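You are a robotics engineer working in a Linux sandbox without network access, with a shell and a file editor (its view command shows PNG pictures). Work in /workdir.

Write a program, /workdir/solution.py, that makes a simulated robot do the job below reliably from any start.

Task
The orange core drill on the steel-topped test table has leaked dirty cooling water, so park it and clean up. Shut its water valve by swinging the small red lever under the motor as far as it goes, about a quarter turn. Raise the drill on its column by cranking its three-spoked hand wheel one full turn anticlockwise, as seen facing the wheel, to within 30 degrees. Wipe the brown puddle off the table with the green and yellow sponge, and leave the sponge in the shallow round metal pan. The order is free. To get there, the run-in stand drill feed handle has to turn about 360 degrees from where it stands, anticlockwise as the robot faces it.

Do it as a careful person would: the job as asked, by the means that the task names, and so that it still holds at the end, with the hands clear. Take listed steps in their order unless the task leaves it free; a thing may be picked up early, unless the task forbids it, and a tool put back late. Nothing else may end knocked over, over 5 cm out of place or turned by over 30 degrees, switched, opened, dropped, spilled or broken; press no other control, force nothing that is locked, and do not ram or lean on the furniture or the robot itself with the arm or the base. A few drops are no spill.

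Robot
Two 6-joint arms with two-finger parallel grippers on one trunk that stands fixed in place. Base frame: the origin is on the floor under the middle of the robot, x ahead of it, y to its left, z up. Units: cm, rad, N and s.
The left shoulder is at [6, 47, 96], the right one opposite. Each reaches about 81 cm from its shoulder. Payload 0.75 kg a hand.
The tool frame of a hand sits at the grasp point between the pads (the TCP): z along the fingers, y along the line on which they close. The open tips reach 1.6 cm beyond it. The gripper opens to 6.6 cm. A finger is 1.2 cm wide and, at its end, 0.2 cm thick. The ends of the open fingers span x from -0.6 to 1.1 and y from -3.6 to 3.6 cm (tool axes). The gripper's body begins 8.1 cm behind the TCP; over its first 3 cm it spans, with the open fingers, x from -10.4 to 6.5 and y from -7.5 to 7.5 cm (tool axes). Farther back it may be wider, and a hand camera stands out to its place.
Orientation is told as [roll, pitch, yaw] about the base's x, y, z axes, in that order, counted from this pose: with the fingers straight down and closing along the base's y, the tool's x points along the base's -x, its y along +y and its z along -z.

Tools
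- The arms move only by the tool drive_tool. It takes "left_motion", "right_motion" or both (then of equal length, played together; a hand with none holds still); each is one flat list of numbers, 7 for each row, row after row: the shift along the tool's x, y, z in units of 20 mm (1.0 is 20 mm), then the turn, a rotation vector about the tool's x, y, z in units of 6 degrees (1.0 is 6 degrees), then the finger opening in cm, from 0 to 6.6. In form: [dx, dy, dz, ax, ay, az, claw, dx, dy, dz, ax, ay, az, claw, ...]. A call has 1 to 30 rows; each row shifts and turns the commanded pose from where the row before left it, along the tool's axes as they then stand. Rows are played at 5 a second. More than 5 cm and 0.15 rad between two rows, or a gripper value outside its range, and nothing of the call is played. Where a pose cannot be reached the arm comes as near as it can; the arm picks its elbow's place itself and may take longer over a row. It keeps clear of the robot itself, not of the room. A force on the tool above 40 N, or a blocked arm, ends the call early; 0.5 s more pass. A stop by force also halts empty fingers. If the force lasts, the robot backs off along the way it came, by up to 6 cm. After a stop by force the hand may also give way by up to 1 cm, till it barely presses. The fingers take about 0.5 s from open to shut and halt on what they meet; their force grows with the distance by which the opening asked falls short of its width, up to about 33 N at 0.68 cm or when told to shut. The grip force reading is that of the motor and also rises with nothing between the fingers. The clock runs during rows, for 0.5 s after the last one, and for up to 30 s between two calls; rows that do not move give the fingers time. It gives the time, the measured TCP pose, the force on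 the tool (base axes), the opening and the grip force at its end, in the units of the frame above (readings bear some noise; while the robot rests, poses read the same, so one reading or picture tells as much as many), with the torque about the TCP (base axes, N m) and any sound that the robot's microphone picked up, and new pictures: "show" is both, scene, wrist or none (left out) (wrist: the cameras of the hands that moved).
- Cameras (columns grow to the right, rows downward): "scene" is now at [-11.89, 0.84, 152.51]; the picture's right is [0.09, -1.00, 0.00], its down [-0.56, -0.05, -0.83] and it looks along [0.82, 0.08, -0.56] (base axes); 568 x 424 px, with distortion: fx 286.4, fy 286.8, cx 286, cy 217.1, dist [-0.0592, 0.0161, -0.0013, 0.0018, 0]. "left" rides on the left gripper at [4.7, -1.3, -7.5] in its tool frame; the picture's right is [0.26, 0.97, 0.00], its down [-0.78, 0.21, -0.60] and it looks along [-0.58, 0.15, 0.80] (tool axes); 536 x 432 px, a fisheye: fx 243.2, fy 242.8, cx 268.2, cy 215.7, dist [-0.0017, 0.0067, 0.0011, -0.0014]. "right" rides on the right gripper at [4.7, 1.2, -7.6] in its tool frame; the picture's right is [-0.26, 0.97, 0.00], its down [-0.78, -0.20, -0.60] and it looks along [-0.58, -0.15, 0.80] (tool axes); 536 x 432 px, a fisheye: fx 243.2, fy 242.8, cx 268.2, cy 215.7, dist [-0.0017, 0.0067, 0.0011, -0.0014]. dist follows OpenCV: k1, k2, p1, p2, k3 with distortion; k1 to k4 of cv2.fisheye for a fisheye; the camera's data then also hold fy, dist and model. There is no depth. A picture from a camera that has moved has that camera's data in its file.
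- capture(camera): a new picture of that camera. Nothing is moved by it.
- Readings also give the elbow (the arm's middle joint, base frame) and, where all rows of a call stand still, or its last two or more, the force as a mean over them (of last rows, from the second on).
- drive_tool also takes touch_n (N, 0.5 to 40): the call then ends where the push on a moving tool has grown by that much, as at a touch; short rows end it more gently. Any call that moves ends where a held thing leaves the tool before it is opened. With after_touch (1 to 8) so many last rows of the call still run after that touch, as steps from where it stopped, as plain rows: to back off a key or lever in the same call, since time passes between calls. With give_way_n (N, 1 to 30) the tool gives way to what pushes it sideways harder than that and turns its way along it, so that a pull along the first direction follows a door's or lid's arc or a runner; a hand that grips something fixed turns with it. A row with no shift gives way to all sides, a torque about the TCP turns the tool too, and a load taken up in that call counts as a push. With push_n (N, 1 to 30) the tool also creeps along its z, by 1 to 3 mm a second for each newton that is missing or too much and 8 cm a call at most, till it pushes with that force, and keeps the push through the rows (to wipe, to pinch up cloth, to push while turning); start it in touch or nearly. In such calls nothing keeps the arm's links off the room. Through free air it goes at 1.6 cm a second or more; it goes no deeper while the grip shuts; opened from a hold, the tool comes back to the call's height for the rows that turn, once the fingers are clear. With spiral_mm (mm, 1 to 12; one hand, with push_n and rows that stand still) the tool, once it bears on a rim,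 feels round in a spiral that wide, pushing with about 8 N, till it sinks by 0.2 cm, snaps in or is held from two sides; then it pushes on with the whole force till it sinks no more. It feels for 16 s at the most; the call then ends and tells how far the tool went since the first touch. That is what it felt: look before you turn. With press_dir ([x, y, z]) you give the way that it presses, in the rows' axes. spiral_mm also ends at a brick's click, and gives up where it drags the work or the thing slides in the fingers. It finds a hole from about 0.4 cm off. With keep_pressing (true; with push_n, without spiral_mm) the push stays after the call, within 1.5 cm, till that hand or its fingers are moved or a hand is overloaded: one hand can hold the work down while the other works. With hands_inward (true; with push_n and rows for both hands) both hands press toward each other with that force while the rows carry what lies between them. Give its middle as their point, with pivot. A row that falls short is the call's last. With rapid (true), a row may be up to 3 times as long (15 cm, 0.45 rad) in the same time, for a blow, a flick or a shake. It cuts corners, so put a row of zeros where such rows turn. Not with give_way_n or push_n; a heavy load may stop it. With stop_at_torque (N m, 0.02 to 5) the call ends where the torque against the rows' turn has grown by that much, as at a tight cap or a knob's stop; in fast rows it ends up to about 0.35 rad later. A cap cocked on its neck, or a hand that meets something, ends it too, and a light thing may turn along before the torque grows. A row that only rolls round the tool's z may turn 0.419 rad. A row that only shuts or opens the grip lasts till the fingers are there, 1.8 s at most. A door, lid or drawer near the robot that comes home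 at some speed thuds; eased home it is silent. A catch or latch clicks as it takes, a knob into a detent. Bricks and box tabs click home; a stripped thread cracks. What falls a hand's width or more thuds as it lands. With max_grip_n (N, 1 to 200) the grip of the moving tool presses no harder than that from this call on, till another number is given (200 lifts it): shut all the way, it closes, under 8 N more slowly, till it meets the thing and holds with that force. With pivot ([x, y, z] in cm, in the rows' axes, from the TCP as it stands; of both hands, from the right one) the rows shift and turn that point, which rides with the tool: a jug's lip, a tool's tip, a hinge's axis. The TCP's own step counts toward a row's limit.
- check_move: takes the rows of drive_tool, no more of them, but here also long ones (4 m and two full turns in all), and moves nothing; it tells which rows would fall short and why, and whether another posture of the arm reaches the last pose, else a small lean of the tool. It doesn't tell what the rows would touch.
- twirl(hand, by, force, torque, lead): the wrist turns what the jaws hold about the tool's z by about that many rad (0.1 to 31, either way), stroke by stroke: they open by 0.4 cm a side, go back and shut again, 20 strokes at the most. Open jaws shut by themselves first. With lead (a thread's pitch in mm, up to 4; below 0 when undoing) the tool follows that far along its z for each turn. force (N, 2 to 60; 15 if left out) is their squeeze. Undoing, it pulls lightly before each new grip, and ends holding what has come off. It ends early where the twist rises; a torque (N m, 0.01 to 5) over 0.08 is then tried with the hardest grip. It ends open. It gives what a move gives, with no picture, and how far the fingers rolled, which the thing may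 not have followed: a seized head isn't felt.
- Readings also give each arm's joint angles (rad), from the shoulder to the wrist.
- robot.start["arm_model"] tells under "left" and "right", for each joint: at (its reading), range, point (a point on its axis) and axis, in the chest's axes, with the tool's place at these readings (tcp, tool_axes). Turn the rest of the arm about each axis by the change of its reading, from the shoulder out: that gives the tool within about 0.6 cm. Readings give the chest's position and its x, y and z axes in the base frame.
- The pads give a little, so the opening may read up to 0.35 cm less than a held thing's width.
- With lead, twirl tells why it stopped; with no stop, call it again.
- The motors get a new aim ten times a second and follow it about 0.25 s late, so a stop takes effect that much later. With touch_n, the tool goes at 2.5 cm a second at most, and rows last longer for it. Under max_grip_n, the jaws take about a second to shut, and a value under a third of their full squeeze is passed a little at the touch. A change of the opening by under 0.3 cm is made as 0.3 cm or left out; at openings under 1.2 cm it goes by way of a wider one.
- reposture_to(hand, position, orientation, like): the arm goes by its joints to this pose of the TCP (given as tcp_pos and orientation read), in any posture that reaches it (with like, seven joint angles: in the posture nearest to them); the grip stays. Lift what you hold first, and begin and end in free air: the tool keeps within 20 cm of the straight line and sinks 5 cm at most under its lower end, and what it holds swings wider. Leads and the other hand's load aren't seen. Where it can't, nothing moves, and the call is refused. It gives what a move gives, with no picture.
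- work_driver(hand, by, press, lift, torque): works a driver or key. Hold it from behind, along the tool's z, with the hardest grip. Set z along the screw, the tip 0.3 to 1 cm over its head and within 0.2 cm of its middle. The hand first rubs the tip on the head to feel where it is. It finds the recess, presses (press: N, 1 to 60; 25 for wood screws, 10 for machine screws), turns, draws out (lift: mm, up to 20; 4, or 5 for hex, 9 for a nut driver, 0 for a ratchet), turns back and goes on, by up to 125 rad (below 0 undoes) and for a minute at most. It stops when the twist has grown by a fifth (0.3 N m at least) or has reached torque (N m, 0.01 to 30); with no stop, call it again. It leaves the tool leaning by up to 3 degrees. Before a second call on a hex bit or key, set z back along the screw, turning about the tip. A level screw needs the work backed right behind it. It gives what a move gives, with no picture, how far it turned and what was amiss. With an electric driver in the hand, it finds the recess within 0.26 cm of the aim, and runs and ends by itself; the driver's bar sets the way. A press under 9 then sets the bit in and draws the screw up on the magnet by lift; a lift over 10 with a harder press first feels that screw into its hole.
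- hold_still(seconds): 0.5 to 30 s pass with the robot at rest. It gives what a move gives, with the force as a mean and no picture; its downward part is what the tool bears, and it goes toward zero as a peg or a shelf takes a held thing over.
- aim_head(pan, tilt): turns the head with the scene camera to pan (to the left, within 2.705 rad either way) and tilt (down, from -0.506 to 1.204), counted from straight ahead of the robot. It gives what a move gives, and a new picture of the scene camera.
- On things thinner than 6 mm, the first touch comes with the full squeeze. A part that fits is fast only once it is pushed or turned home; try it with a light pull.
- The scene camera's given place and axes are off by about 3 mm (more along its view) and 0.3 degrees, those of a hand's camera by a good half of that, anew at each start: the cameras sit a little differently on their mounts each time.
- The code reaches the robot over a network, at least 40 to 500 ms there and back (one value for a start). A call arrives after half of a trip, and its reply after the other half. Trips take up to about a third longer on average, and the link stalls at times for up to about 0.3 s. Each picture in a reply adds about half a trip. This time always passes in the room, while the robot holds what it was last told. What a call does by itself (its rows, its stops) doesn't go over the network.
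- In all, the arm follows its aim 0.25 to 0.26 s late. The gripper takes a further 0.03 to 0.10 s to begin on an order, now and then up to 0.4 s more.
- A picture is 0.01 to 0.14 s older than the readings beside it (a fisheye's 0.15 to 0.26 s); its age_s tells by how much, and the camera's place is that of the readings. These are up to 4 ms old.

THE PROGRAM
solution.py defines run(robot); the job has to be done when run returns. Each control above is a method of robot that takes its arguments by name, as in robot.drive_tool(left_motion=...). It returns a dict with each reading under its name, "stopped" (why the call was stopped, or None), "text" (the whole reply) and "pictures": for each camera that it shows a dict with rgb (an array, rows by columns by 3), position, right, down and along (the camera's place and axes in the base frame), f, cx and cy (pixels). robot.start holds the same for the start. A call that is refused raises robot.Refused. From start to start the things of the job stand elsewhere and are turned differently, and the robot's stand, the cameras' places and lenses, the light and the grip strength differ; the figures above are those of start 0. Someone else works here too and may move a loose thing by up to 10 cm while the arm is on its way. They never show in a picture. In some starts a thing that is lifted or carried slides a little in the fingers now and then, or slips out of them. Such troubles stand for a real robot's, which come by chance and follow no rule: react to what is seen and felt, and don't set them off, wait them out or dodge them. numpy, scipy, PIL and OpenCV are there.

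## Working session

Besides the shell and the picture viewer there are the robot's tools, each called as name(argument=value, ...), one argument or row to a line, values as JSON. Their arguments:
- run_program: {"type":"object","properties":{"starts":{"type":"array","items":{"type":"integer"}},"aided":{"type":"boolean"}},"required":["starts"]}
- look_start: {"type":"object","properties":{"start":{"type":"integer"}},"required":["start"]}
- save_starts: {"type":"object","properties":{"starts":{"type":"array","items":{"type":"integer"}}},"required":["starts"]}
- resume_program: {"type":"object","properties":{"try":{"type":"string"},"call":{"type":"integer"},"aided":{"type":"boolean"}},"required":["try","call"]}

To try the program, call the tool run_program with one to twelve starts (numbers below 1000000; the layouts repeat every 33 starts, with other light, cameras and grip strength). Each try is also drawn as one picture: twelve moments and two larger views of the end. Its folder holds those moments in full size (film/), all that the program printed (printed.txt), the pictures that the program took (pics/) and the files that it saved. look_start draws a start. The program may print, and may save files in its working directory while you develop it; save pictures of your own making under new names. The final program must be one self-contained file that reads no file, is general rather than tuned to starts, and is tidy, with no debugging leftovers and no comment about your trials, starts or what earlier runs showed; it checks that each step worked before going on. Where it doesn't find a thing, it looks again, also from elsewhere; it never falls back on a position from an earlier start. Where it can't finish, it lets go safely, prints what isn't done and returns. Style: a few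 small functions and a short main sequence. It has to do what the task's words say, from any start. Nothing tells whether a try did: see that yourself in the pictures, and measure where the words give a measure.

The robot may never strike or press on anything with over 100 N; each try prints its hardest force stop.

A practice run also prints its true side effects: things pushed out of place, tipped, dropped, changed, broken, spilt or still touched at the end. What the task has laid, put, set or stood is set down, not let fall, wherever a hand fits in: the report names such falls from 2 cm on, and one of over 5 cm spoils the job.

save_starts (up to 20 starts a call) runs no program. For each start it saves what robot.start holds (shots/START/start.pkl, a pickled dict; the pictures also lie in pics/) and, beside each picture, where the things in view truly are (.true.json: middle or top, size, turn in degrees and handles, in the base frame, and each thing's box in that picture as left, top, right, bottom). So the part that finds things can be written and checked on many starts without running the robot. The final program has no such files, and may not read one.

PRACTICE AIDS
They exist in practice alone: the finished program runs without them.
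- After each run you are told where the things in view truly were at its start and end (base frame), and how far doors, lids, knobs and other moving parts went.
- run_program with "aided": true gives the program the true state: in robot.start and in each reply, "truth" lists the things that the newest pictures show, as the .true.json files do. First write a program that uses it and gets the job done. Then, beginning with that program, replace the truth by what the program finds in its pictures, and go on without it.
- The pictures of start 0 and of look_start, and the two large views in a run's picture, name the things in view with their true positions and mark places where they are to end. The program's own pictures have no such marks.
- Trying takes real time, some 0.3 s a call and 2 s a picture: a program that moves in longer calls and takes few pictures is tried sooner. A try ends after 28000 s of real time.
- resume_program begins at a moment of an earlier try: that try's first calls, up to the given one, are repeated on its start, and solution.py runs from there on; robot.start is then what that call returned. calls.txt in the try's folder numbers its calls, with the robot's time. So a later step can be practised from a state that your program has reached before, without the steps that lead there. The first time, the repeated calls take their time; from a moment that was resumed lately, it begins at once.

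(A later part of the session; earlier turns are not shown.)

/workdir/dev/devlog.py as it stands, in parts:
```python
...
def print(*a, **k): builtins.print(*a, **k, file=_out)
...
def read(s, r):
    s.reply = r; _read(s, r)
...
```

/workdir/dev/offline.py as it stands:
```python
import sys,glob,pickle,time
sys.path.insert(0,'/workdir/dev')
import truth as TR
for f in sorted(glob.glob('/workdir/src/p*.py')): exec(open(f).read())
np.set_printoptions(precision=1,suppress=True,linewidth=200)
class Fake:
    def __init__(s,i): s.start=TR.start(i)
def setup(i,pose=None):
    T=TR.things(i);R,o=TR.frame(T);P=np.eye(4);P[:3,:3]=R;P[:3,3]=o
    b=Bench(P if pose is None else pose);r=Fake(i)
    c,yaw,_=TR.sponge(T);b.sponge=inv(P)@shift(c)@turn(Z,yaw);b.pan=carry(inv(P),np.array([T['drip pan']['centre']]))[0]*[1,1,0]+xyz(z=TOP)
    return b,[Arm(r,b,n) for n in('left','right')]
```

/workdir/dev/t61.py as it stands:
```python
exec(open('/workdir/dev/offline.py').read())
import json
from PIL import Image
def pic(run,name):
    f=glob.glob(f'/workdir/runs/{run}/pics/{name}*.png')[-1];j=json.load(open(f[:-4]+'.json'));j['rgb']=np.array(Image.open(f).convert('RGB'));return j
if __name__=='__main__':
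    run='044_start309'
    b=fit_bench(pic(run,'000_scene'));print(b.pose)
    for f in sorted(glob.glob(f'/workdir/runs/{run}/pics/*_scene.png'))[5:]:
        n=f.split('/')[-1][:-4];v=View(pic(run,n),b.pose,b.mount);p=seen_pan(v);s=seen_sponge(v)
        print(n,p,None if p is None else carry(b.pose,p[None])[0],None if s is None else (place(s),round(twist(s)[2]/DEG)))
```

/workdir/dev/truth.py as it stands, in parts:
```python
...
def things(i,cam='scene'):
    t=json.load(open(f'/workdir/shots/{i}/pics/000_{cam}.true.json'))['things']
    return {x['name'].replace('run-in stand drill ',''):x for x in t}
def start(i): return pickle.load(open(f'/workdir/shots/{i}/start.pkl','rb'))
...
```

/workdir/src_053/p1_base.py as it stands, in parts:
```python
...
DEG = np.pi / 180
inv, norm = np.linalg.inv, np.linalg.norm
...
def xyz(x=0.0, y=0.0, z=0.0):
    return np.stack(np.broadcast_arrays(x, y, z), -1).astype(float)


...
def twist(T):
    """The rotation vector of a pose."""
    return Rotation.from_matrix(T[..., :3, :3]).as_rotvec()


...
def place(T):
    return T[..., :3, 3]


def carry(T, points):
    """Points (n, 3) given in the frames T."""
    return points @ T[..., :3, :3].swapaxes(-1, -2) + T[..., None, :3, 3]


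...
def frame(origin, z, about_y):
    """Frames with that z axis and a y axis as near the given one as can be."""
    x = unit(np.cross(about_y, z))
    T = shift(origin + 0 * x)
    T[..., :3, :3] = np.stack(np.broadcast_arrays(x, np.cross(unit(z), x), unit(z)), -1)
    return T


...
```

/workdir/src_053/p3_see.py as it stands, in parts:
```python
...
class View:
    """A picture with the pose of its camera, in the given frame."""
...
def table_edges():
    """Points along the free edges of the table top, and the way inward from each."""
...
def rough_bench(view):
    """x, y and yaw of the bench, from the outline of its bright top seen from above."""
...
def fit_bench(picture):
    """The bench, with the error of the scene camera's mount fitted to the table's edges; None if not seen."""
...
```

```bash
cd /workdir; cat dev/truth.py; cat dev/devlog.py; cat > dev/t75.py <<'E'
exec(open('/workdir/dev/t61.py').read().split("if __name__")[0])
import os
for i in sorted(int(d) for d in os.listdir('/workdir/shots') if d.isdigit()):
    try: b,arms=setup(i)
    except Exception as e: print(i,'err',e); continue
    p=TR.start(i)['pictures']['scene']
    f=fit_bench(p)
    sat=(p['rgb'].min(2)>=250).mean()
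    if f is None: print(i,None,sat); continue
    D=inv(b.pose)@f.pose
    hub=carry(D,xyz([-11.9,-1.6],[0,-8.8],[108.5,94.2]))-xyz([-11.9,-1.6],[0,-8.8],[108.5,94.2])
    print(i,'sat %.2f'%sat,'hub err',hub[0],'yaw %.2f'%(twist(D)[2]/DEG),'mount',twist(f.mount)/DEG,place(f.mount),'dist',np.round(p['dist'],3))
E
python3 dev/t75.py
```

```text
import json,pickle,numpy as np
def things(i,cam='scene'):
    t=json.load(open(f'/workdir/shots/{i}/pics/000_{cam}.true.json'))['things']
    return {x['name'].replace('run-in stand drill ',''):x for x in t}
def start(i): return pickle.load(open(f'/workdir/shots/{i}/start.pkl','rb'))
def frame(T):
    w=T['feed handle']; a=np.array(w['axis'],float); a/=np.linalg.norm(a)
    R=np.array([a,[-a[1],a[0],0],[0,0,1]]).T
    o=np.array(w['pivot'],float); o[2]=0
    return R,o
def sponge(T):
    c=np.array(T['sponge']['corners'])[:,:2]
    e=[c[1]-c[0],c[2]-c[1]]
    l=max(e,key=np.linalg.norm)
    return np.array(T['sponge']['centre']),np.arctan2(l[1],l[0]),sorted(map(np.linalg.norm,e))
import pickle, sys, builtins, time as _time
np.set_printoptions(precision=1, suppress=True, linewidth=220)
LOG, VIEWS = [], [0]
_T0 = _time.time()
_out = open('log.txt', 'w', buffering=1)
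def print(*a, **k): builtins.print(*a, **k, file=_out)
say = builtins.print
def TRUTH(r):
    t = r.get('truth') or []
    return {x['name'].replace('run-in stand drill ', ''): x for x in (t['things'] if isinstance(t, dict) else t)}
def WHO(n=2):
    f = sys._getframe(n); names = []
    while f and len(names) < 6 and f.f_code.co_name != 'run':
        names.append(f.f_code.co_name); f = f.f_back
    return '<'.join(n for n in names if n not in ('glide', 'play', 'note', 'keep', 'swing'))
def facts(bench, T, who):
    tr = ''
    if ('stroke' in who or 'raise' in who) and 'feed handle' in T: tr = 'wheel %.0f' % T['feed handle']['now']
    elif 'valve' in who or 'lever' in who: tr = 'valve %s' % T.get('water valve', {}).get('now')
    elif 'sponge' in T:
        c = np.array(T['sponge']['corners']); e = max([c[1] - c[0], c[2] - c[1]], key=lambda v: norm(v[:2]))
        e = inv(bench.pose)[:3, :3] @ e
        tr = 'sp %s %.0f' % (carry(inv(bench.pose), np.array([T['sponge']['centre']]))[0], wrap(np.arctan2(e[1], e[0]), np.pi) / DEG)
    if 'drip pan' in T and not tr.startswith(('wheel', 'valve')): tr += ' pan %s' % carry(inv(bench.pose), np.array([T['drip pan']['centre']]))[0][:2]
    return tr
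_read = Arm.read
def read(s, r):
    s.reply = r; _read(s, r)
Arm.read = read
_play = Arm.play
_swing = Arm.swing
def swing(s, q):
    n, q0 = len(LOG), s.q
    ok = _swing(s, q)
    if len(LOG) > n: print('   REFUSED, by rows', ok, q0 / DEG, q / DEG)
    return note(s, [s.tool(q)], ok)
Arm.swing = swing
def play(s, poses, claw=None, **kw):
    return note(s, poses, _play(s, poses, claw, **kw))
def note(s, poses, ok):
    r = s.reply; who = WHO(1)
    F = inv(s.bench.pose)[:3, :3] @ r[s.name + '_force']
    LOG.append(dict(h=s.name, who=who, r={k: v for k, v in r.items() if k != 'pictures'}, aim=poses[-1], pose=s.pose, q=s.q, qaim=s.joints(poses[-1]), bench=s.bench.pose, mount=s.bench.mount, turned=s.bench.turned, claw=float(s.claw), state={k: v for k, v in vars(s.bench).items()}))
    pickle.dump(LOG, open('log.pkl', 'wb'))
    stop = (s.stopped or '').replace('out of reach','STOP short').replace('the force on the tool passed its limit', 'F').replace('stopped in row', 'STOP').replace('(%s hand)' % s.name, '').split('(the read')[0]
    print('%5.1f %s %-18s n%d' % (r['clock'], s.name[0], who[:18], len(poses)), place(s.pose), 'lag', place(poses[-1]) - place(s.pose), 'F', F.round().astype(int), 'op %.1f/%.0f' % (s.opening, s.squeeze), (np.nan_to_num(s.q) / DEG).round().astype(int), facts(s.bench, TRUTH(r), who), stop[:70])
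    return ok
Arm.play = play
def keep(robot, bench, camera, arm=None):
    r = robot.capture(camera=camera); who = WHO(2); VIEWS[0] += 1
    p = r['pictures'][camera]
    pickle.dump(dict(p=p, who=who, truth=TRUTH(r), state=dict(vars(bench)), pose=arm and arm.pose, mount=arm and arm.mount, opening=arm and arm.opening), open('view_%03d.pkl' % VIEWS[0], 'wb'))
    print('      view %d %s %s' % (VIEWS[0], camera, who), facts(bench, TRUTH(r), who))
    return p
def scene_view(robot, bench): return View(keep(robot, bench, 'scene'), bench.pose, bench.mount)
def hand_view(arm): return View(keep(arm.robot, arm.bench, arm.name, arm), arm.bench.pose, arm.mount)
def traced(name, show):
    f = globals()[name]
    def keep(*a, **k):
        try: r = f(*a, **k)
        except Failed as e:
            print('   FAILED', name, e); raise
        if show: print('   >', name, None if r is None else show(r, *a))
        return r
    globals()[name] = keep
yaw_of = lambda T: wrap(twist(T)[Z], np.pi) / DEG
traced('seen_turn', lambda r, *a: '%.1f' % (r / DEG))
traced('seen_lever', lambda r, v, p: '%s %.1f' % (r[0] - p, r[1] / DEG))
traced('seen_sponge', lambda r, *a: '%s %.0f' % (place(r), yaw_of(r)))
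traced('fit_sponge', lambda r, v, s: '%s %s' % (place(inv(s) @ r), twist(inv(s) @ r) / DEG))
traced('seen_pan', lambda r, *a: r)
traced('pan_offset', lambda r, *a: r)
traced('pan_moved', lambda r, *a: r)
traced('seen_puddle', lambda r, *a: len(r))
traced('seen_dirt', lambda r, *a: '%d %s' % (len(r), r.mean(0)))
traced('lies_flat', lambda r, a, s, w: '%s (%.0f)' % (r, w / DEG))
traced('plan_nudge', lambda r, *a: '%s %.0f' % (place(r[0][-1] - r[0][0]), twist(inv(r[0][0]) @ r[0][-1])[Z] / DEG))
for _n in ('use_sponge', 'nudge', 'rake'): traced(_n, None)
traced('touches_pan', lambda r, *a: r)
_plan_holds = plan_holds
def plan_holds(arm, s):
    r = _plan_holds(arm, s)
    if len(s) == 1: print('   > hold %.2f end %.0f tilt %.0f' % (r[0][0], r[0][1] / DEG, r[0][2] / DEG))
    return r
0 sat 0.00 hub err [-0.1  0.6  0. ] yaw -0.10 mount [ 0.1 -0.1  0.2] [0.  0.1 0. ] dist [-0.1  0.  -0.   0.   0. ]
1 sat 0.00 hub err [ 0.3 -0.1  0. ] yaw -0.00 mount [ 0.2 -0.2  0.2] [ 0. -0. -0.] dist [-0.1  0.  -0.   0.   0. ]
2 sat 0.00 hub err [-0.4 -0.8  0. ] yaw -0.28 mount [ 0.2 -0.1  0.1] [-0.  -0.1 -0.1] dist [-0.1  0.  -0.   0.   0. ]
3 sat 0.01 hub err [-0.7 -0.3  0. ] yaw -0.03 mount [-0.   0.1 -0.1] [0.  0.3 0.3] dist [-0.1  0.  -0.   0.   0. ]
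4 sat 0.01 hub err [ 0.2 -0.3  0. ] yaw -0.03 mount [ 0.1  0.1 -0.2] [0.  0.1 0.1] dist [-0.1  0.  -0.   0.   0. ]
5 sat 0.00 hub err [0.2 0.4 0. ] yaw 0.12 mount [-0.2 -0.1  0.1] [-0.  -0.3 -0.2] dist [-0.1  0.  -0.   0.   0. ]
6 sat 0.00 hub err [-0.  -0.2  0. ] yaw 0.23 mount [-0.2 -0.1  0.1] [-0.  -0.2 -0.1] dist [-0.1  0.  -0.   0.   0. ]
7 sat 0.01 hub err [-0.2 -0.3  0. ] yaw -0.06 mount [-0.2 -0.1  0.2] [-0.  -0.2 -0.2] dist [-0.1  0.  -0.   0.   0. ]
8 sat 0.00 hub err [-0.4 -0.1  0. ] yaw -0.18 mount [ 0.1  0.  -0. ] [-0.   0.1  0.1] dist [-0.1  0.  -0.   0.   0. ]
9 sat 0.00 hub err [-0.3 -0.1  0. ] yaw 0.31 mount [ 0.1  0.1 -0.2] [0.  0.2 0.1] dist [-0.1  0.  -0.   0.   0. ]
10 sat 0.03 hub err [-0.1  0.2  0. ] yaw 0.10 mount [-0.5 -0.1  0.2] [-0.  -0.2 -0.1] dist [-0.1  0.  -0.   0.   0. ]
11 sat 0.01 hub err [-0.2  0.6  0. ] yaw 0.09 mount [-0.  -0.1  0.1] [ 0.  -0.1 -0.1] dist [-0.1  0.  -0.   0.   0. ]
12 sat 0.00 hub err [0.  0.8 0. ] yaw -0.24 mount [ 0.  -0.1  0.1] [0. 0. 0.] dist [-0.1  0.  -0.   0.   0. ]
13 sat 0.01 hub err [0.1 0.1 0. ] yaw -0.21 mount [-0.2 -0.3  0.3] [ 0.  -0.2 -0.2] dist [-0.1  0.  -0.   0.   0. ]
14 sat 0.00 hub err [0.2 0.3 0. ] yaw 0.17 mount [-0.2 -0.   0. ] [ 0.  -0.2 -0.2] dist [-0.1  0.  -0.   0.   0. ]
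15 sat 0.05 hub err [-0.3  0.3  0. ] yaw -0.16 mount [-0.  -0.   0.1] [ 0.  -0.1 -0. ] dist [-0.1  0.  -0.   0.   0. ]
16 sat 0.06 hub err [-0.3 -0.6  0. ] yaw -0.37 mount [ 0.1 -0.1  0.2] [0. 0. 0.] dist [-0.1  0.  -0.   0.   0. ]
17 sat 0.00 hub err [ 0.4 -0.2  0. ] yaw 0.12 mount [-0.2 -0.2  0.2] [-0.  -0.2 -0.1] dist [-0.1  0.  -0.   0.   0. ]
18 sat 0.01 hub err [-0.3 -0.6  0. ] yaw 0.06 mount [-0.2  0.1 -0.2] [ 0.  -0.1 -0.1] dist [-0.1  0.  -0.   0.   0. ]
19 sat 0.04 hub err [ 0.4 -0.1  0. ] yaw -0.06 mount [-0.2  0.  -0.1] [ 0.  -0.3 -0.2] dist [-0.1  0.  -0.   0.   0. ]
20 sat 0.00 hub err [-0.1  0.1  0. ] yaw -0.10 mount [-0.2 -0.2  0.3] [ 0.  -0.1 -0.1] dist [-0.1  0.  -0.   0.   0. ]
21 sat 0.00 hub err [-0.1  0.1  0. ] yaw 0.15 mount [ 0.3 -0.3  0.4] [0.  0.2 0.1] dist [-0.1  0.  -0.   0.   0. ]
22 sat 0.00 hub err [-0.2  0.3  0. ] yaw 0.32 mount [ 0.1  0.1 -0.2] [-0.  -0.4 -0.3] dist [-0.1  0.  -0.   0.   0. ]
23 sat 0.00 hub err [0.  0.1 0. ] yaw -0.02 mount [-0.1 -0.1  0.1] [ 0.  -0.3 -0.2] dist [-0.1  0.  -0.   0.   0. ]
24 sat 0.05 hub err [0.  0.2 0. ] yaw 0.14 mount [-0.1 -0.1  0.1] [-0.  0.  0.] dist [-0.1  0.  -0.   0.   0. ]
25 sat 0.04 hub err [-0.2  0.7  0. ] yaw -0.04 mount [-0.1 -0.1  0.1] [-0.  -0.1 -0. ] dist [-0.1  0.  -0.   0.   0. ]
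26 sat 0.00 hub err [-0.7 -0.5  0. ] yaw 0.03 mount [-0.2  0.1 -0.1] [0.  0.2 0.2] dist [-0.1  0.  -0.   0.   0. ]
27 sat 0.01 hub err [-0.2 -0.5  0. ] yaw -0.30 mount [ 0.1  0.1 -0.1] [-0.   0.1  0. ] dist [-0.1  0.  -0.   0.   0. ]
28 sat 0.00 hub err [0.1 0.1 0. ] yaw 0.10 mount [ 0.3 -0.2  0.2] [ 0.  -0.3 -0.3] dist [-0.1  0.  -0.   0.   0. ]
29 sat 0.00 hub err [-0.8  0.   0. ] yaw -0.04 mount [ 0.1 -0.   0. ] [0.  0.1 0.1] dist [-0.1  0.  -0.   0.   0. ]
30 sat 0.02 hub err [-0.7 -0.1  0. ] yaw 0.20 mount [-0.3  0.2 -0.4] [-0.   0.4  0.2] dist [-0.1  0.  -0.   0.   0. ]
31 sat 0.08 hub err [0.5 0.7 0. ] yaw -0.02 mount [ 0.1 -0.2  0.3] [-0.   0.1  0.1] dist [-0.1  0.  -0.   0.   0. ]
32 sat 0.00 hub err [-0.2  0.1  0. ] yaw 0.21 mount [ 0.2 -0.1  0.1] [-0.   0.2  0.2] dist [-0.1  0.  -0.   0.   0. ]
451 sat 0.34 hub err [-1.4 -3.3  0. ] yaw -0.40 mount [-0.5 -0.2  0.3] [ 0. -0. -0.] dist [-0.1  0.  -0.   0.   0. ]
```

save_starts(
  starts=[1000,1001,1002,1003,1004,1005,1006,1007,1008,1009,1010,1011,1012,1013,1014,1015,1016,1017,1018,1019],
)

```text
shots/1000: start.pkl, pics/000_scene.true.json, pics/000_right.true.json, pics/000_left.true.json
shots/1001: start.pkl, pics/000_scene.true.json, pics/000_right.true.json, pics/000_left.true.json
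shots/1002: start.pkl, pics/000_scene.true.json, pics/000_right.true.json, pics/000_left.true.json
shots/1003: start.pkl, pics/000_scene.true.json, pics/000_right.true.json, pics/000_left.true.json
shots/1004: start.pkl, pics/000_scene.true.json, pics/000_right.true.json, pics/000_left.true.json
shots/1005: start.pkl, pics/000_scene.true.json, pics/000_right.true.json, pics/000_left.true.json
shots/1006: start.pkl, pics/000_scene.true.json, pics/000_right.true.json, pics/000_left.true.json
shots/1007: start.pkl, pics/000_scene.true.json, pics/000_right.true.json, pics/000_left.true.json
shots/1008: start.pkl, pics/000_scene.true.json, pics/000_right.true.json, pics/000_left.true.json
shots/1009: start.pkl, pics/000_scene.true.json, pics/000_right.true.json, pics/000_left.true.json
shots/1010: start.pkl, pics/000_scene.true.json, pics/000_right.true.json, pics/000_left.true.json
shots/1011: start.pkl, pics/000_scene.true.json, pics/000_right.true.json, pics/000_left.true.json
shots/1012: start.pkl, pics/000_scene.true.json, pics/000_right.true.json, pics/000_left.true.json
shots/1013: start.pkl, pics/000_scene.true.json, pics/000_right.true.json, pics/000_left.true.json
shots/1014: start.pkl, pics/000_scene.true.json, pics/000_right.true.json, pics/000_left.true.json
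shots/1015: start.pkl, pics/000_scene.true.json, pics/000_right.true.json, pics/000_left.true.json
shots/1016: start.pkl, pics/000_scene.true.json, pics/000_right.true.json, pics/000_left.true.json
shots/1017: start.pkl, pics/000_scene.true.json, pics/000_right.true.json, pics/000_left.true.json
shots/1018: start.pkl, pics/000_scene.true.json, pics/000_right.true.json, pics/000_left.true.json
shots/1019: start.pkl, pics/000_scene.true.json, pics/000_right.true.json, pics/000_left.true.json
```

save_starts(
  starts=[1020,1021,1022,1023,1024,1025,1026,1027,1028,1029,1030,1031,1032,1033,1034,1035,1036,1037,1038,1039],
)

```text
shots/1020: start.pkl, pics/000_scene.true.json, pics/000_right.true.json, pics/000_left.true.json
shots/1021: start.pkl, pics/000_scene.true.json, pics/000_right.true.json, pics/000_left.true.json
shots/1022: start.pkl, pics/000_scene.true.json, pics/000_right.true.json, pics/000_left.true.json
shots/1023: start.pkl, pics/000_scene.true.json, pics/000_right.true.json, pics/000_left.true.json
shots/1024: start.pkl, pics/000_scene.true.json, pics/000_right.true.json, pics/000_left.true.json
shots/1025: start.pkl, pics/000_scene.true.json, pics/000_right.true.json, pics/000_left.true.json
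shots/1026: start.pkl, pics/000_scene.true.json, pics/000_right.true.json, pics/000_left.true.json
shots/1027: start.pkl, pics/000_scene.true.json, pics/000_right.true.json, pics/000_left.true.json
shots/1028: start.pkl, pics/000_scene.true.json, pics/000_right.true.json, pics/000_left.true.json
shots/1029: start.pkl, pics/000_scene.true.json, pics/000_right.true.json, pics/000_left.true.json
shots/1030: start.pkl, pics/000_scene.true.json, pics/000_right.true.json, pics/000_left.true.json
shots/1031: start.pkl, pics/000_scene.true.json, pics/000_right.true.json, pics/000_left.true.json
shots/1032: start.pkl, pics/000_scene.true.json, pics/000_right.true.json, pics/000_left.true.json
shots/1033: start.pkl, pics/000_scene.true.json, pics/000_right.true.json, pics/000_left.true.json
shots/1034: start.pkl, pics/000_scene.true.json, pics/000_right.true.json, pics/000_left.true.json
shots/1035: start.pkl, pics/000_scene.true.json, pics/000_right.true.json, pics/000_left.true.json
shots/1036: start.pkl, pics/000_scene.true.json, pics/000_right.true.json, pics/000_left.true.json
shots/1037: start.pkl, pics/000_scene.true.json, pics/000_right.true.json, pics/000_left.true.json
shots/1038: start.pkl, pics/000_scene.true.json, pics/000_right.true.json, pics/000_left.true.json
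shots/1039: start.pkl, pics/000_scene.true.json, pics/000_right.true.json, pics/000_left.true.json
```

save_starts(
  starts=[1040,1041,1042,1043,1044,1045,1046,1047,1048,1049,1050,1051,1052,1053,1054,1055,1056,1057,1058,1059],
)

```text
shots/1040: start.pkl, pics/000_scene.true.json, pics/000_right.true.json, pics/000_left.true.json
shots/1041: start.pkl, pics/000_scene.true.json, pics/000_right.true.json, pics/000_left.true.json
shots/1042: start.pkl, pics/000_scene.true.json, pics/000_right.true.json, pics/000_left.true.json
shots/1043: start.pkl, pics/000_scene.true.json, pics/000_right.true.json, pics/000_left.true.json
shots/1044: start.pkl, pics/000_scene.true.json, pics/000_right.true.json, pics/000_left.true.json
shots/1045: start.pkl, pics/000_scene.true.json, pics/000_right.true.json, pics/000_left.true.json
shots/1046: start.pkl, pics/000_scene.true.json, pics/000_right.true.json, pics/000_left.true.json
shots/1047: start.pkl, pics/000_scene.true.json, pics/000_right.true.json, pics/000_left.true.json
shots/1048: start.pkl, pics/000_scene.true.json, pics/000_right.true.json, pics/000_left.true.json
shots/1049: start.pkl, pics/000_scene.true.json, pics/000_right.true.json, pics/000_left.true.json
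shots/1050: start.pkl, pics/000_scene.true.json, pics/000_right.true.json, pics/000_left.true.json
shots/1051: start.pkl, pics/000_scene.true.json, pics/000_right.true.json, pics/000_left.true.json
shots/1052: start.pkl, pics/000_scene.true.json, pics/000_right.true.json, pics/000_left.true.json
shots/1053: start.pkl, pics/000_scene.true.json, pics/000_right.true.json, pics/000_left.true.json
shots/1054: start.pkl, pics/000_scene.true.json, pics/000_right.true.json, pics/000_left.true.json
shots/1055: start.pkl, pics/000_scene.true.json, pics/000_right.true.json, pics/000_left.true.json
shots/1056: start.pkl, pics/000_scene.true.json, pics/000_right.true.json, pics/000_left.true.json
shots/1057: start.pkl, pics/000_scene.true.json, pics/000_right.true.json, pics/000_left.true.json
shots/1058: start.pkl, pics/000_scene.true.json, pics/000_right.true.json, pics/000_left.true.json
shots/1059: start.pkl, pics/000_scene.true.json, pics/000_right.true.json, pics/000_left.true.json
```

save_starts(
  starts=[1060,1061,1062,1063,1064,1065,1066,1067,1068,1069,1070,1071,1072,1073,1074,1075,1076,1077,1078,1079],
)

```text
shots/1060: start.pkl, pics/000_scene.true.json, pics/000_right.true.json, pics/000_left.true.json
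shots/1061: start.pkl, pics/000_scene.true.json, pics/000_right.true.json, pics/000_left.true.json
shots/1062: start.pkl, pics/000_scene.true.json, pics/000_right.true.json, pics/000_left.true.json
shots/1063: start.pkl, pics/000_scene.true.json, pics/000_right.true.json, pics/000_left.true.json
shots/1064: start.pkl, pics/000_scene.true.json, pics/000_right.true.json, pics/000_left.true.json
shots/1065: start.pkl, pics/000_scene.true.json, pics/000_right.true.json, pics/000_left.true.json
shots/1066: start.pkl, pics/000_scene.true.json, pics/000_right.true.json, pics/000_left.true.json
shots/1067: start.pkl, pics/000_scene.true.json, pics/000_right.true.json, pics/000_left.true.json
shots/1068: start.pkl, pics/000_scene.true.json, pics/000_right.true.json, pics/000_left.true.json
shots/1069: start.pkl, pics/000_scene.true.json, pics/000_right.true.json, pics/000_left.true.json
shots/1070: start.pkl, pics/000_scene.true.json, pics/000_right.true.json, pics/000_left.true.json
shots/1071: start.pkl, pics/000_scene.true.json, pics/000_right.true.json, pics/000_left.true.json
shots/1072: start.pkl, pics/000_scene.true.json, pics/000_right.true.json, pics/000_left.true.json
shots/1073: start.pkl, pics/000_scene.true.json, pics/000_right.true.json, pics/000_left.true.json
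shots/1074: start.pkl, pics/000_scene.true.json, pics/000_right.true.json, pics/000_left.true.json
shots/1075: start.pkl, pics/000_scene.true.json, pics/000_right.true.json, pics/000_left.true.json
shots/1076: start.pkl, pics/000_scene.true.json, pics/000_right.true.json, pics/000_left.true.json
shots/1077: start.pkl, pics/000_scene.true.json, pics/000_right.true.json, pics/000_left.true.json
shots/1078: start.pkl, pics/000_scene.true.json, pics/000_right.true.json, pics/000_left.true.json
shots/1079: start.pkl, pics/000_scene.true.json, pics/000_right.true.json, pics/000_left.true.json
```

save_starts(
  starts=[1080,1081,1082,1083,1084,1085,1086,1087,1088,1089,1090,1091,1092,1093,1094,1095,1096,1097,1098,1099],
)

```text
shots/1080: start.pkl, pics/000_scene.true.json, pics/000_right.true.json, pics/000_left.true.json
shots/1081: start.pkl, pics/000_scene.true.json, pics/000_right.true.json, pics/000_left.true.json
shots/1082: start.pkl, pics/000_scene.true.json, pics/000_right.true.json, pics/000_left.true.json
shots/1083: start.pkl, pics/000_scene.true.json, pics/000_right.true.json, pics/000_left.true.json
shots/1084: start.pkl, pics/000_scene.true.json, pics/000_right.true.json, pics/000_left.true.json
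shots/1085: start.pkl, pics/000_scene.true.json, pics/000_right.true.json, pics/000_left.true.json
shots/1086: start.pkl, pics/000_scene.true.json, pics/000_right.true.json, pics/000_left.true.json
shots/1087: start.pkl, pics/000_scene.true.json, pics/000_right.true.json, pics/000_left.true.json
shots/1088: start.pkl, pics/000_scene.true.json, pics/000_right.true.json, pics/000_left.true.json
shots/1089: start.pkl, pics/000_scene.true.json, pics/000_right.true.json, pics/000_left.true.json
shots/1090: start.pkl, pics/000_scene.true.json, pics/000_right.true.json, pics/000_left.true.json
shots/1091: start.pkl, pics/000_scene.true.json, pics/000_right.true.json, pics/000_left.true.json
shots/1092: start.pkl, pics/000_scene.true.json, pics/000_right.true.json, pics/000_left.true.json
shots/1093: start.pkl, pics/000_scene.true.json, pics/000_right.true.json, pics/000_left.true.json
shots/1094: start.pkl, pics/000_scene.true.json, pics/000_right.true.json, pics/000_left.true.json
shots/1095: start.pkl, pics/000_scene.true.json, pics/000_right.true.json, pics/000_left.true.json
shots/1096: start.pkl, pics/000_scene.true.json, pics/000_right.true.json, pics/000_left.true.json
shots/1097: start.pkl, pics/000_scene.true.json, pics/000_right.true.json, pics/000_left.true.json
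shots/1098: start.pkl, pics/000_scene.true.json, pics/000_right.true.json, pics/000_left.true.json
shots/1099: start.pkl, pics/000_scene.true.json, pics/000_right.true.json, pics/000_left.true.json
```

```bash
cd /workdir; cat src/p6_table.py src/p5_valve.py
```

```text
# ---------------------------------------------------------------- finding the sponge, the pan and the puddle

def front_of_table(z, step):
    return xyz(*np.meshgrid(np.arange(NEAR - 4, 3, step), np.arange(10, LEFT + 6, step), indexing="ij"), z)


def seen_sponge(view):
    """The frame of the sponge, x along it, from its green top; None if not seen."""
    plane = front_of_table(TOP + SPONGE[Z], 0.1)
    red, green, blue = view.colours(plane)
    for points in patches(plane, (2 * green - red - blue > 0.48 * green + 7) & (green > 1.25 * red)):
        middle, along, length, width = oblong(points)
        sponge, sight = turn(Z, np.arctan2(along[Y], along[X])), middle - place(view.pose)
        across = unit(np.cross(sight, [0, 0, 1]))
        scale = norm(across @ sponge[:3, :3] * SPONGE) / (np.sqrt(12) * (points @ across).std())
        if 0.7 < scale < 1.25 and 8.4 < length * scale < 12.5 and 5.6 < width * scale < 9:
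            return shift(middle + sight * (scale - 1) * (norm(sight) < 25) - xyz(z=SPONGE[Z] / 2)) @ sponge
    return None


def fit_sponge(view, sponge):
    """The frame of the sponge, tilt included, from the outline of its green layer."""
    outward = xyz([1, 0, -1, 0], [0, 1, 0, -1])
    in_view = outward @ place(inv(sponge) @ view.pose) > np.abs(outward) @ SPONGE / 2
    sunk = np.where(in_view[:, None], xyz(z=0.7), 0.06 * outward + xyz(z=0.1))
    middles = (outward + xyz(z=1)) * SPONGE / 2 - sunk
    edges = middles[:, None] + np.cross([0, 0, 1], outward)[:, None] * SPONGE * [[0.38], [-0.38]]
    sponge, share = fit_outline(view, sponge, edges[:, ::-1], lambda r, g, b: -np.maximum(g - np.maximum(r, b), 0) / 8,
                                np.repeat([3, 0.1], 3), (25, 12, 6))
    if share < 0.6:
        raise Failed("the sponge does not lie as expected")
    return sponge


def rim_match(view, middles):
    """How well the pan's bright rim shows, for each of these places for the middle of its floor."""
    round_, radii = np.arange(0, 360, 5)[:, None] * DEG, PAN_RADIUS + np.array([-0.7, -0.15, 0.4])
    rings, match = xyz(radii * np.cos(round_), radii * np.sin(round_), PAN_HEIGHT), []
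    for some in np.array_split(middles, 20):
        colours = view.colours(some[:, None, None] + rings)
        grey = np.where(colours.min(0) > 0.6 * colours.max(0) + 15, colours.min(0), np.nan)
        inner, rim, outer = np.moveaxis(np.log(grey + 20) / 0.12, -1, 0)
        match.append(np.nan_to_num(np.clip([rim - inner, rim - outer], -1, 1)).mean((0, 2)))
    return np.concatenate(match)


def seen_pan(view):
    """The middle of the pan's floor; None if not seen."""
    middles = xyz(*grid(np.arange(NEAR, -6, 0.3), np.arange(25, LEFT, 0.3)), TOP)
    match = rim_match(view, middles)
    return middles[match.argmax()] if match.max() > 0.23 else None


def pan_offset(view, expected):
    """How far from its expected place the pan shows round the held sponge; None if it does not show."""
    offsets = xyz(*grid(*[np.arange(-4, 4.1, 0.25)] * 2, [-1, -0.5, 0, 0.5, 1]))
    match = rim_match(view, expected + offsets) - 0.01 * norm(offsets, axis=1)
    return offsets[match.argmax()] * xyz(1, 1) if match.max() > 0.14 else None


def seen_stains(view):
    """The patches of the table top that are tinted brown, largest first; the sponge's yellow is left out."""
    plane = front_of_table(TOP, 0.15)
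    red, _, blue = view.colours(plane)
    steel = (gap(plane + xyz(z=3), FIXTURES) > 2.9) & (gap(plane, FIXTURES[:1]) < 0.1) & (red > 70)
    tint = (red - blue) / (red + 20)
    tint -= np.median(tint[steel])
    foam = cv2.dilate(np.uint8((tint > 0.47) & (red > 70)), np.ones((25, 25))) > 0
    brown = cv2.morphologyEx(np.uint8(steel & ~foam & (tint > 0.09) & (blue < 235)), cv2.MORPH_OPEN, np.ones((5, 5)))
    return patches(plane, cv2.morphologyEx(brown, cv2.MORPH_CLOSE, np.ones((11, 11))))  # closed across the glints


def seen_puddle(view):
    """Points of the puddle, the one large stain; None if not seen."""
    return next((stain for stain in seen_stains(view) if len(stain) > 1200), None)
# ---------------------------------------------------------------- the water valve

LEVER_LENGTH = 5.4
ENTRY, CONTACT = xyz(0, -2.4, -4.5), xyz(0, -1.5, -3.6)


def seen_lever(view, pivot):
    """The pivot and the angle of the lever, the purest red near the expected pivot; None if not seen."""
    plane = pivot + xyz(0, *np.meshgrid(np.arange(-7, 13, 0.07), np.arange(-11, 6, 0.07)))
    red, green, blue = view.colours(plane)
    orange = np.where(red > 1.4 * np.maximum(green, blue) + 45, (green - blue) / (red + 1), 1)
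    purest = min(np.quantile(orange, 0.008), 0.05)
    for middle, along, length, width in map(oblong, patches(plane, orange < purest + 0.03)):
        along *= np.sign(along[Y] - along[Z])
        found = middle + (middle - place(view.pose)) * (LEVER_LENGTH / length - 1) - 2.15 * along
        if 4 < length < 7 and 0.7 < width < 2 and abs(found - pivot)[Z] < 2.5:
            return found, np.arctan2(along[Y], -along[Z])
    return None


def lever_path(pivot, start, end, facing):
    """The poses in which the shut fingers come behind the lever and follow it from one angle to the other."""
    arc = carry(turn(X, np.linspace(start, end, 8)), CONTACT[None])[:, 0]
    return shift(pivot + np.vstack([carry(turn(X, start), ENTRY), arc])) @ facing @ shift(xyz(x=-0.25))


def lever_look(pivot, facing, back=0.0):
    """The pose from which the hand's camera looks at the lever."""
    return lever_path(pivot, 30 * DEG, LEVER_SHUT, facing)[1] @ STAND_OFF @ shift(xyz(z=-back))


def plan_push(arm, pivot):
    """The tool's orientation and the wrist's bend for pushing the lever round."""
    plans, solids, leans = [], arm.bench.solids(), np.arange(-30, 31, 15) * DEG
    for yaw, pitch, roll, way in zip(*grid(leans, leans, 2 * leans, [-1, 1])):
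        facing = turn(Z, yaw) @ turn(Y, pitch) @ frame(xyz(), xyz(x=1), xyz(y=-1)) @ turn(Z, roll)
        entry, *arc = lever_path(pivot, LEVER_OPEN, LEVER_SHUT, facing)
        swing = [entry @ wrist_swing(entry, pose) for pose in arc]
        q, spare = arm.ease(np.array([lever_look(pivot, facing, 1), entry @ STAND_OFF, entry, *swing]), way)
        if spare > 0:
            room = min(arm.clearance(q, solids, 0, beyond=-5).min(), 3)
            worth = 3 * min(spare, 20 * DEG) + 0.25 * room - 0.8 * norm([yaw, pitch, roll / 2]) + 0.02 * way * arm.q[4]
            plans += [(worth, facing, way)] if room > 1 else []
    if not plans:
        raise Failed("the water valve is out of reach")
    return max(plans, key=lambda plan: plan[0])[1:]


def push_lever(arm, path):
    arm.grip(0)
    arm.move(path[0] @ shift(xyz(z=-2.5)), 0.4)
    if arm.move(path[0], 0.45):
        swing = [arm.pointing(pose) for pose in path[1:]]
        arm.glide(*swing, step=0.6)
        arm.glide(swing[3])
    arm.glide(arm.aim @ STAND_OFF)
    arm.grip(WIDE)


def shut_valve(arm):
    """Pushes the lever round till it is seen at the end of its swing, or near it and going no farther."""
    pivot, angles = PIVOT + place(arm.bench.carriage()), []
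    facing, way = plan_push(arm, pivot)
    arm.travel(lever_look(pivot, facing, 1), way)
    for attempt in range(8):
        arm.move(lever_look(pivot, facing), 0.7)
        seen = seen_lever(hand_view(arm), pivot)
        if seen is None:
            pivot = pivot + (xyz(-0.5, 2, -1.5) if attempt % 2 else xyz(-0.5, -2, 1))
            continue
        centred, (pivot, angle) = norm(seen[0] - pivot) < 1.5, seen
        if centred:
            angles.append(angle)
            slant = angles[0] - LEVER_OPEN  # the hand camera's own roll shows in the open lever's angle
            shut = LEVER_SHUT + (slant if abs(slant) < 8 * DEG else 0)
            stuck = len(angles) > 1 and angle < angles[-2] + 1.5 * DEG
            if angle > shut - (8 if stuck else 2) * DEG:
                return
            push_lever(arm, lever_path(pivot, angle, shut + 30 * DEG, facing))
    raise Failed("the water valve is not shut")
```

```bash
cd /workdir; nproc; cat > dev/t75.py <<'E'
exec(open('/workdir/dev/t61.py').read().split("if __name__")[0])
import os
from multiprocessing import Pool
def one(i):
    T=TR.things(i);R,o=TR.frame(T);P=np.eye(4);P[:3,:3]=R;P[:3,3]=o
    S=TR.start(i);p=S['pictures']['scene']
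    f=fit_bench(p)
    sat=[(S['pictures'][n]['rgb'].min(2)>=250).mean() for n in('scene','left','right')]
    mean=[S['pictures'][n]['rgb'].mean() for n in('scene','left','right')]
    if f is None: return i,sat,mean,None,None
    D=inv(P)@f.pose
    pts=xyz([-11.9,-15],[0,45],[108.5,72])
    return i,sat,mean,(carry(D,pts)-pts)[:,:2].ravel(),twist(D)[2]/DEG
if __name__=='__main__':
    res=Pool(4).map(one,sorted(int(d) for d in os.listdir('/workdir/shots') if d.isdigit()))
    pickle.dump(res,open('/workdir/dev/t75.pkl','wb'))
    E=np.array([r[3] for r in res if r[3] is not None]);print('rms',np.sqrt((E**2).mean(0)).round(2).tolist())
    for i,sat,mean,e,yaw in sorted(res,key=lambda r:-r[1][0]):
        if e is None or sat[0]>0.06 or abs(e).max()>0.9 or mean[0]<85: print(i,np.round(sat,2).tolist(),np.round(mean),e,None if e is None else round(yaw,2))
    print('hand sat',sorted([(round(max(r[1][1:]),2),r[0]) for r in res])[::-1][:10])
    print('dark',sorted([(round(r[2][0]),r[0]) for r in res])[:10], sorted([(round(min(r[2][1:])),r[0]) for r in res])[:10])
E
time python3 dev/t75.py
```

```text
2
rms [0.35, 0.48, 0.38, 0.48]
451 [0.34, 0.0, 0.0] [194.  77.  86.] [-1.4 -3.3 -1.1 -3.3] -0.4
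1063 [0.22, 0.0, 0.0] [152.  58.  78.] [-0.1 -0.4  0.1 -0.3] -0.29
1055 [0.08, 0.0, 0.05] [131.  80. 101.] [-0.6  0.  -0.5  0. ] -0.1
31 [0.08, 0.0, 0.03] [124.  67.  93.] [0.5 0.7 0.5 0.7] -0.02
1071 [0.07, 0.0, 0.02] [125.  74.  94.] [-0.2  0.5 -0.3  0.5] 0.04
1013 [0.07, 0.01, 0.02] [123.  82.  95.] [-0.4 -0.1 -0.2 -0.1] -0.25
16 [0.06, 0.0, 0.0] [120.  62.  78.] [-0.3 -0.6 -0.  -0.5] -0.37
1007 [0.0, 0.0, 0.0] [98. 71. 88.] [-0.8 -0.1 -1.  -0.1] 0.25
1031 [0.0, 0.0, 0.06] [81. 72. 98.] [-0.1  0.7  0.   0.7] -0.12
1034 [0.0, 0.0, 0.0] [83. 71. 76.] [-0.6  0.4 -0.4  0.4] -0.24
1067 [0.0, 0.0, 0.0] [88. 59. 75.] [0.3 1.  0.3 1. ] 0.0
1090 [0.0, 0.0, 0.0] [78. 68. 76.] [-0.6 -0.1 -0.6 -0.1] -0.0
hand sat [(np.float64(0.13), 1021), (np.float64(0.11), 1080), (np.float64(0.1), 1003), (np.float64(0.08), 1066), (np.float64(0.08), 1059), (np.float64(0.08), 1038), (np.float64(0.08), 1036), (np.float64(0.07), 13), (np.float64(0.07), 3), (np.float64(0.06), 1084)]
dark [(78, 1090), (81, 1031), (83, 1034), (86, 1062), (87, 1065), (87, 1096), (88, 17), (88, 1049), (88, 1067), (90, 8)] [(47, 12), (51, 1038), (55, 1068), (57, 1008), (57, 1023), (58, 1016), (58, 1063), (58, 1064), (59, 1067), (60, 1037)]
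real	0m34.110s
user	1m5.048s
sys	0m1.175s
```

```bash
cd /workdir; cat dev/cam.py | head -40; cat > dev/t76.py <<'E'
exec(open('/workdir/dev/t61.py').read().split("if __name__")[0])
ims=[]
for i in map(int,sys.argv[1:]):
    T=TR.things(i);R,o=TR.frame(T);P=np.eye(4);P[:3,:3]=R;P[:3,3]=o
    p=TR.start(i)['pictures']['scene'];f=fit_bench(p)
    print(i,rough_bench(View(p)),o,np.arctan2(R[1,0],R[0,0]))
    im=cv2.resize(p['rgb'],None,fx=3,fy=3,interpolation=cv2.INTER_CUBIC)
    edge,_=table_edges()
    for v,c in((View(p,P),(0,160,0)),(View(p,f.pose,f.mount),(255,0,0))):
        x=carry(inv(v.pose),edge)
        uv=cv2.projectPoints(x,np.zeros(3),np.zeros(3),np.array([[p['f'],0,p['cx']],[0,p['fy'],p['cy']],[0,0,1.]]),np.array(p['dist']))[0][:,0]
        for u in uv[::2]: cv2.circle(im,tuple(np.int32((u+.5)*3)),1,c,-1)
    ims.append(im[450:1150,300:1704])
Image.fromarray(np.vstack(ims)).save('/workdir/pics/m.png')
E
python3 dev/t76.py 451 1063
```

```text
import numpy as np,cv2,json
from PIL import Image
def load(path):
    p=json.load(open(path+'.json')); p={k:(np.array(v,float) if isinstance(v,list) else v) for k,v in p.items()}
    p['rgb']=np.array(Image.open(path+'.png').convert('RGB')); return p
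def axes(p): return np.array([p['right'],p['down'],p['along']])
def project(p,P):
    c=(np.asarray(P,float)-p['position'])@axes(p).T; k=p['dist']
    if p['model']=='fisheye':
        r=np.hypot(c[...,0],c[...,1])+1e-9; t=np.arctan2(r,c[...,2])
        s=t*(1+k[0]*t**2+k[1]*t**4+k[2]*t**6+k[3]*t**8)/r; x,y=c[...,0]*s,c[...,1]*s
    else:
        u,v=c[...,0]/c[...,2],c[...,1]/c[...,2]; r=u*u+v*v; s=1+k[0]*r+k[1]*r*r+k[4]*r**3
        x=u*s+2*k[2]*u*v+k[3]*(r+2*u*u); y=v*s+k[2]*(r+2*v*v)+2*k[3]*u*v
    return np.stack([p['f']*x+p['cx'],p['fy']*y+p['cy']],-1)
def rays(p,uv):
    K=np.array([[p['f'],0,p['cx']],[0,p['fy'],p['cy']],[0,0,1]]);uv=np.asarray(uv,float).reshape(-1,1,2)
    n=(cv2.fisheye.undistortPoints if p['model']=='fisheye' else cv2.undistortPoints)(uv,K,p['dist']).reshape(-1,2)
    d=np.c_[n,np.ones(len(n))]@axes(p); return d/np.linalg.norm(d,axis=1,keepdims=True)
def sample(p,P):
    uv=project(p,P).astype(np.float32); return cv2.remap(p['rgb'],uv[...,0],uv[...,1],cv2.INTER_CUBIC)
def gridview(img,us,vs,step=5):
    img=np.ascontiguousarray(img).copy()
    for i,u in enumerate(us):
        if abs(u/step-round(u/step))<1e-6:
            img[::3,i]=(0,255,255); cv2.putText(img,'%d'%round(u),(i+2,10),0,.35,(255,0,255))
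    for i,v in enumerate(vs):
        if abs(v/step-round(v/step))<1e-6:
            img[i,::3]=(0,255,255); cv2.putText(img,'%d'%round(v),(2,i-2),0,.35,(255,0,255))
    return img
451 (np.float64(74.0), np.float64(-28.0), np.float64(-0.03490658503988659)) [ 75.  -24.2   0. ] 0.0
1063 (np.float64(74.0), np.float64(-24.0), np.float64(0.0)) [ 75.  -24.2   0. ] 0.0
```

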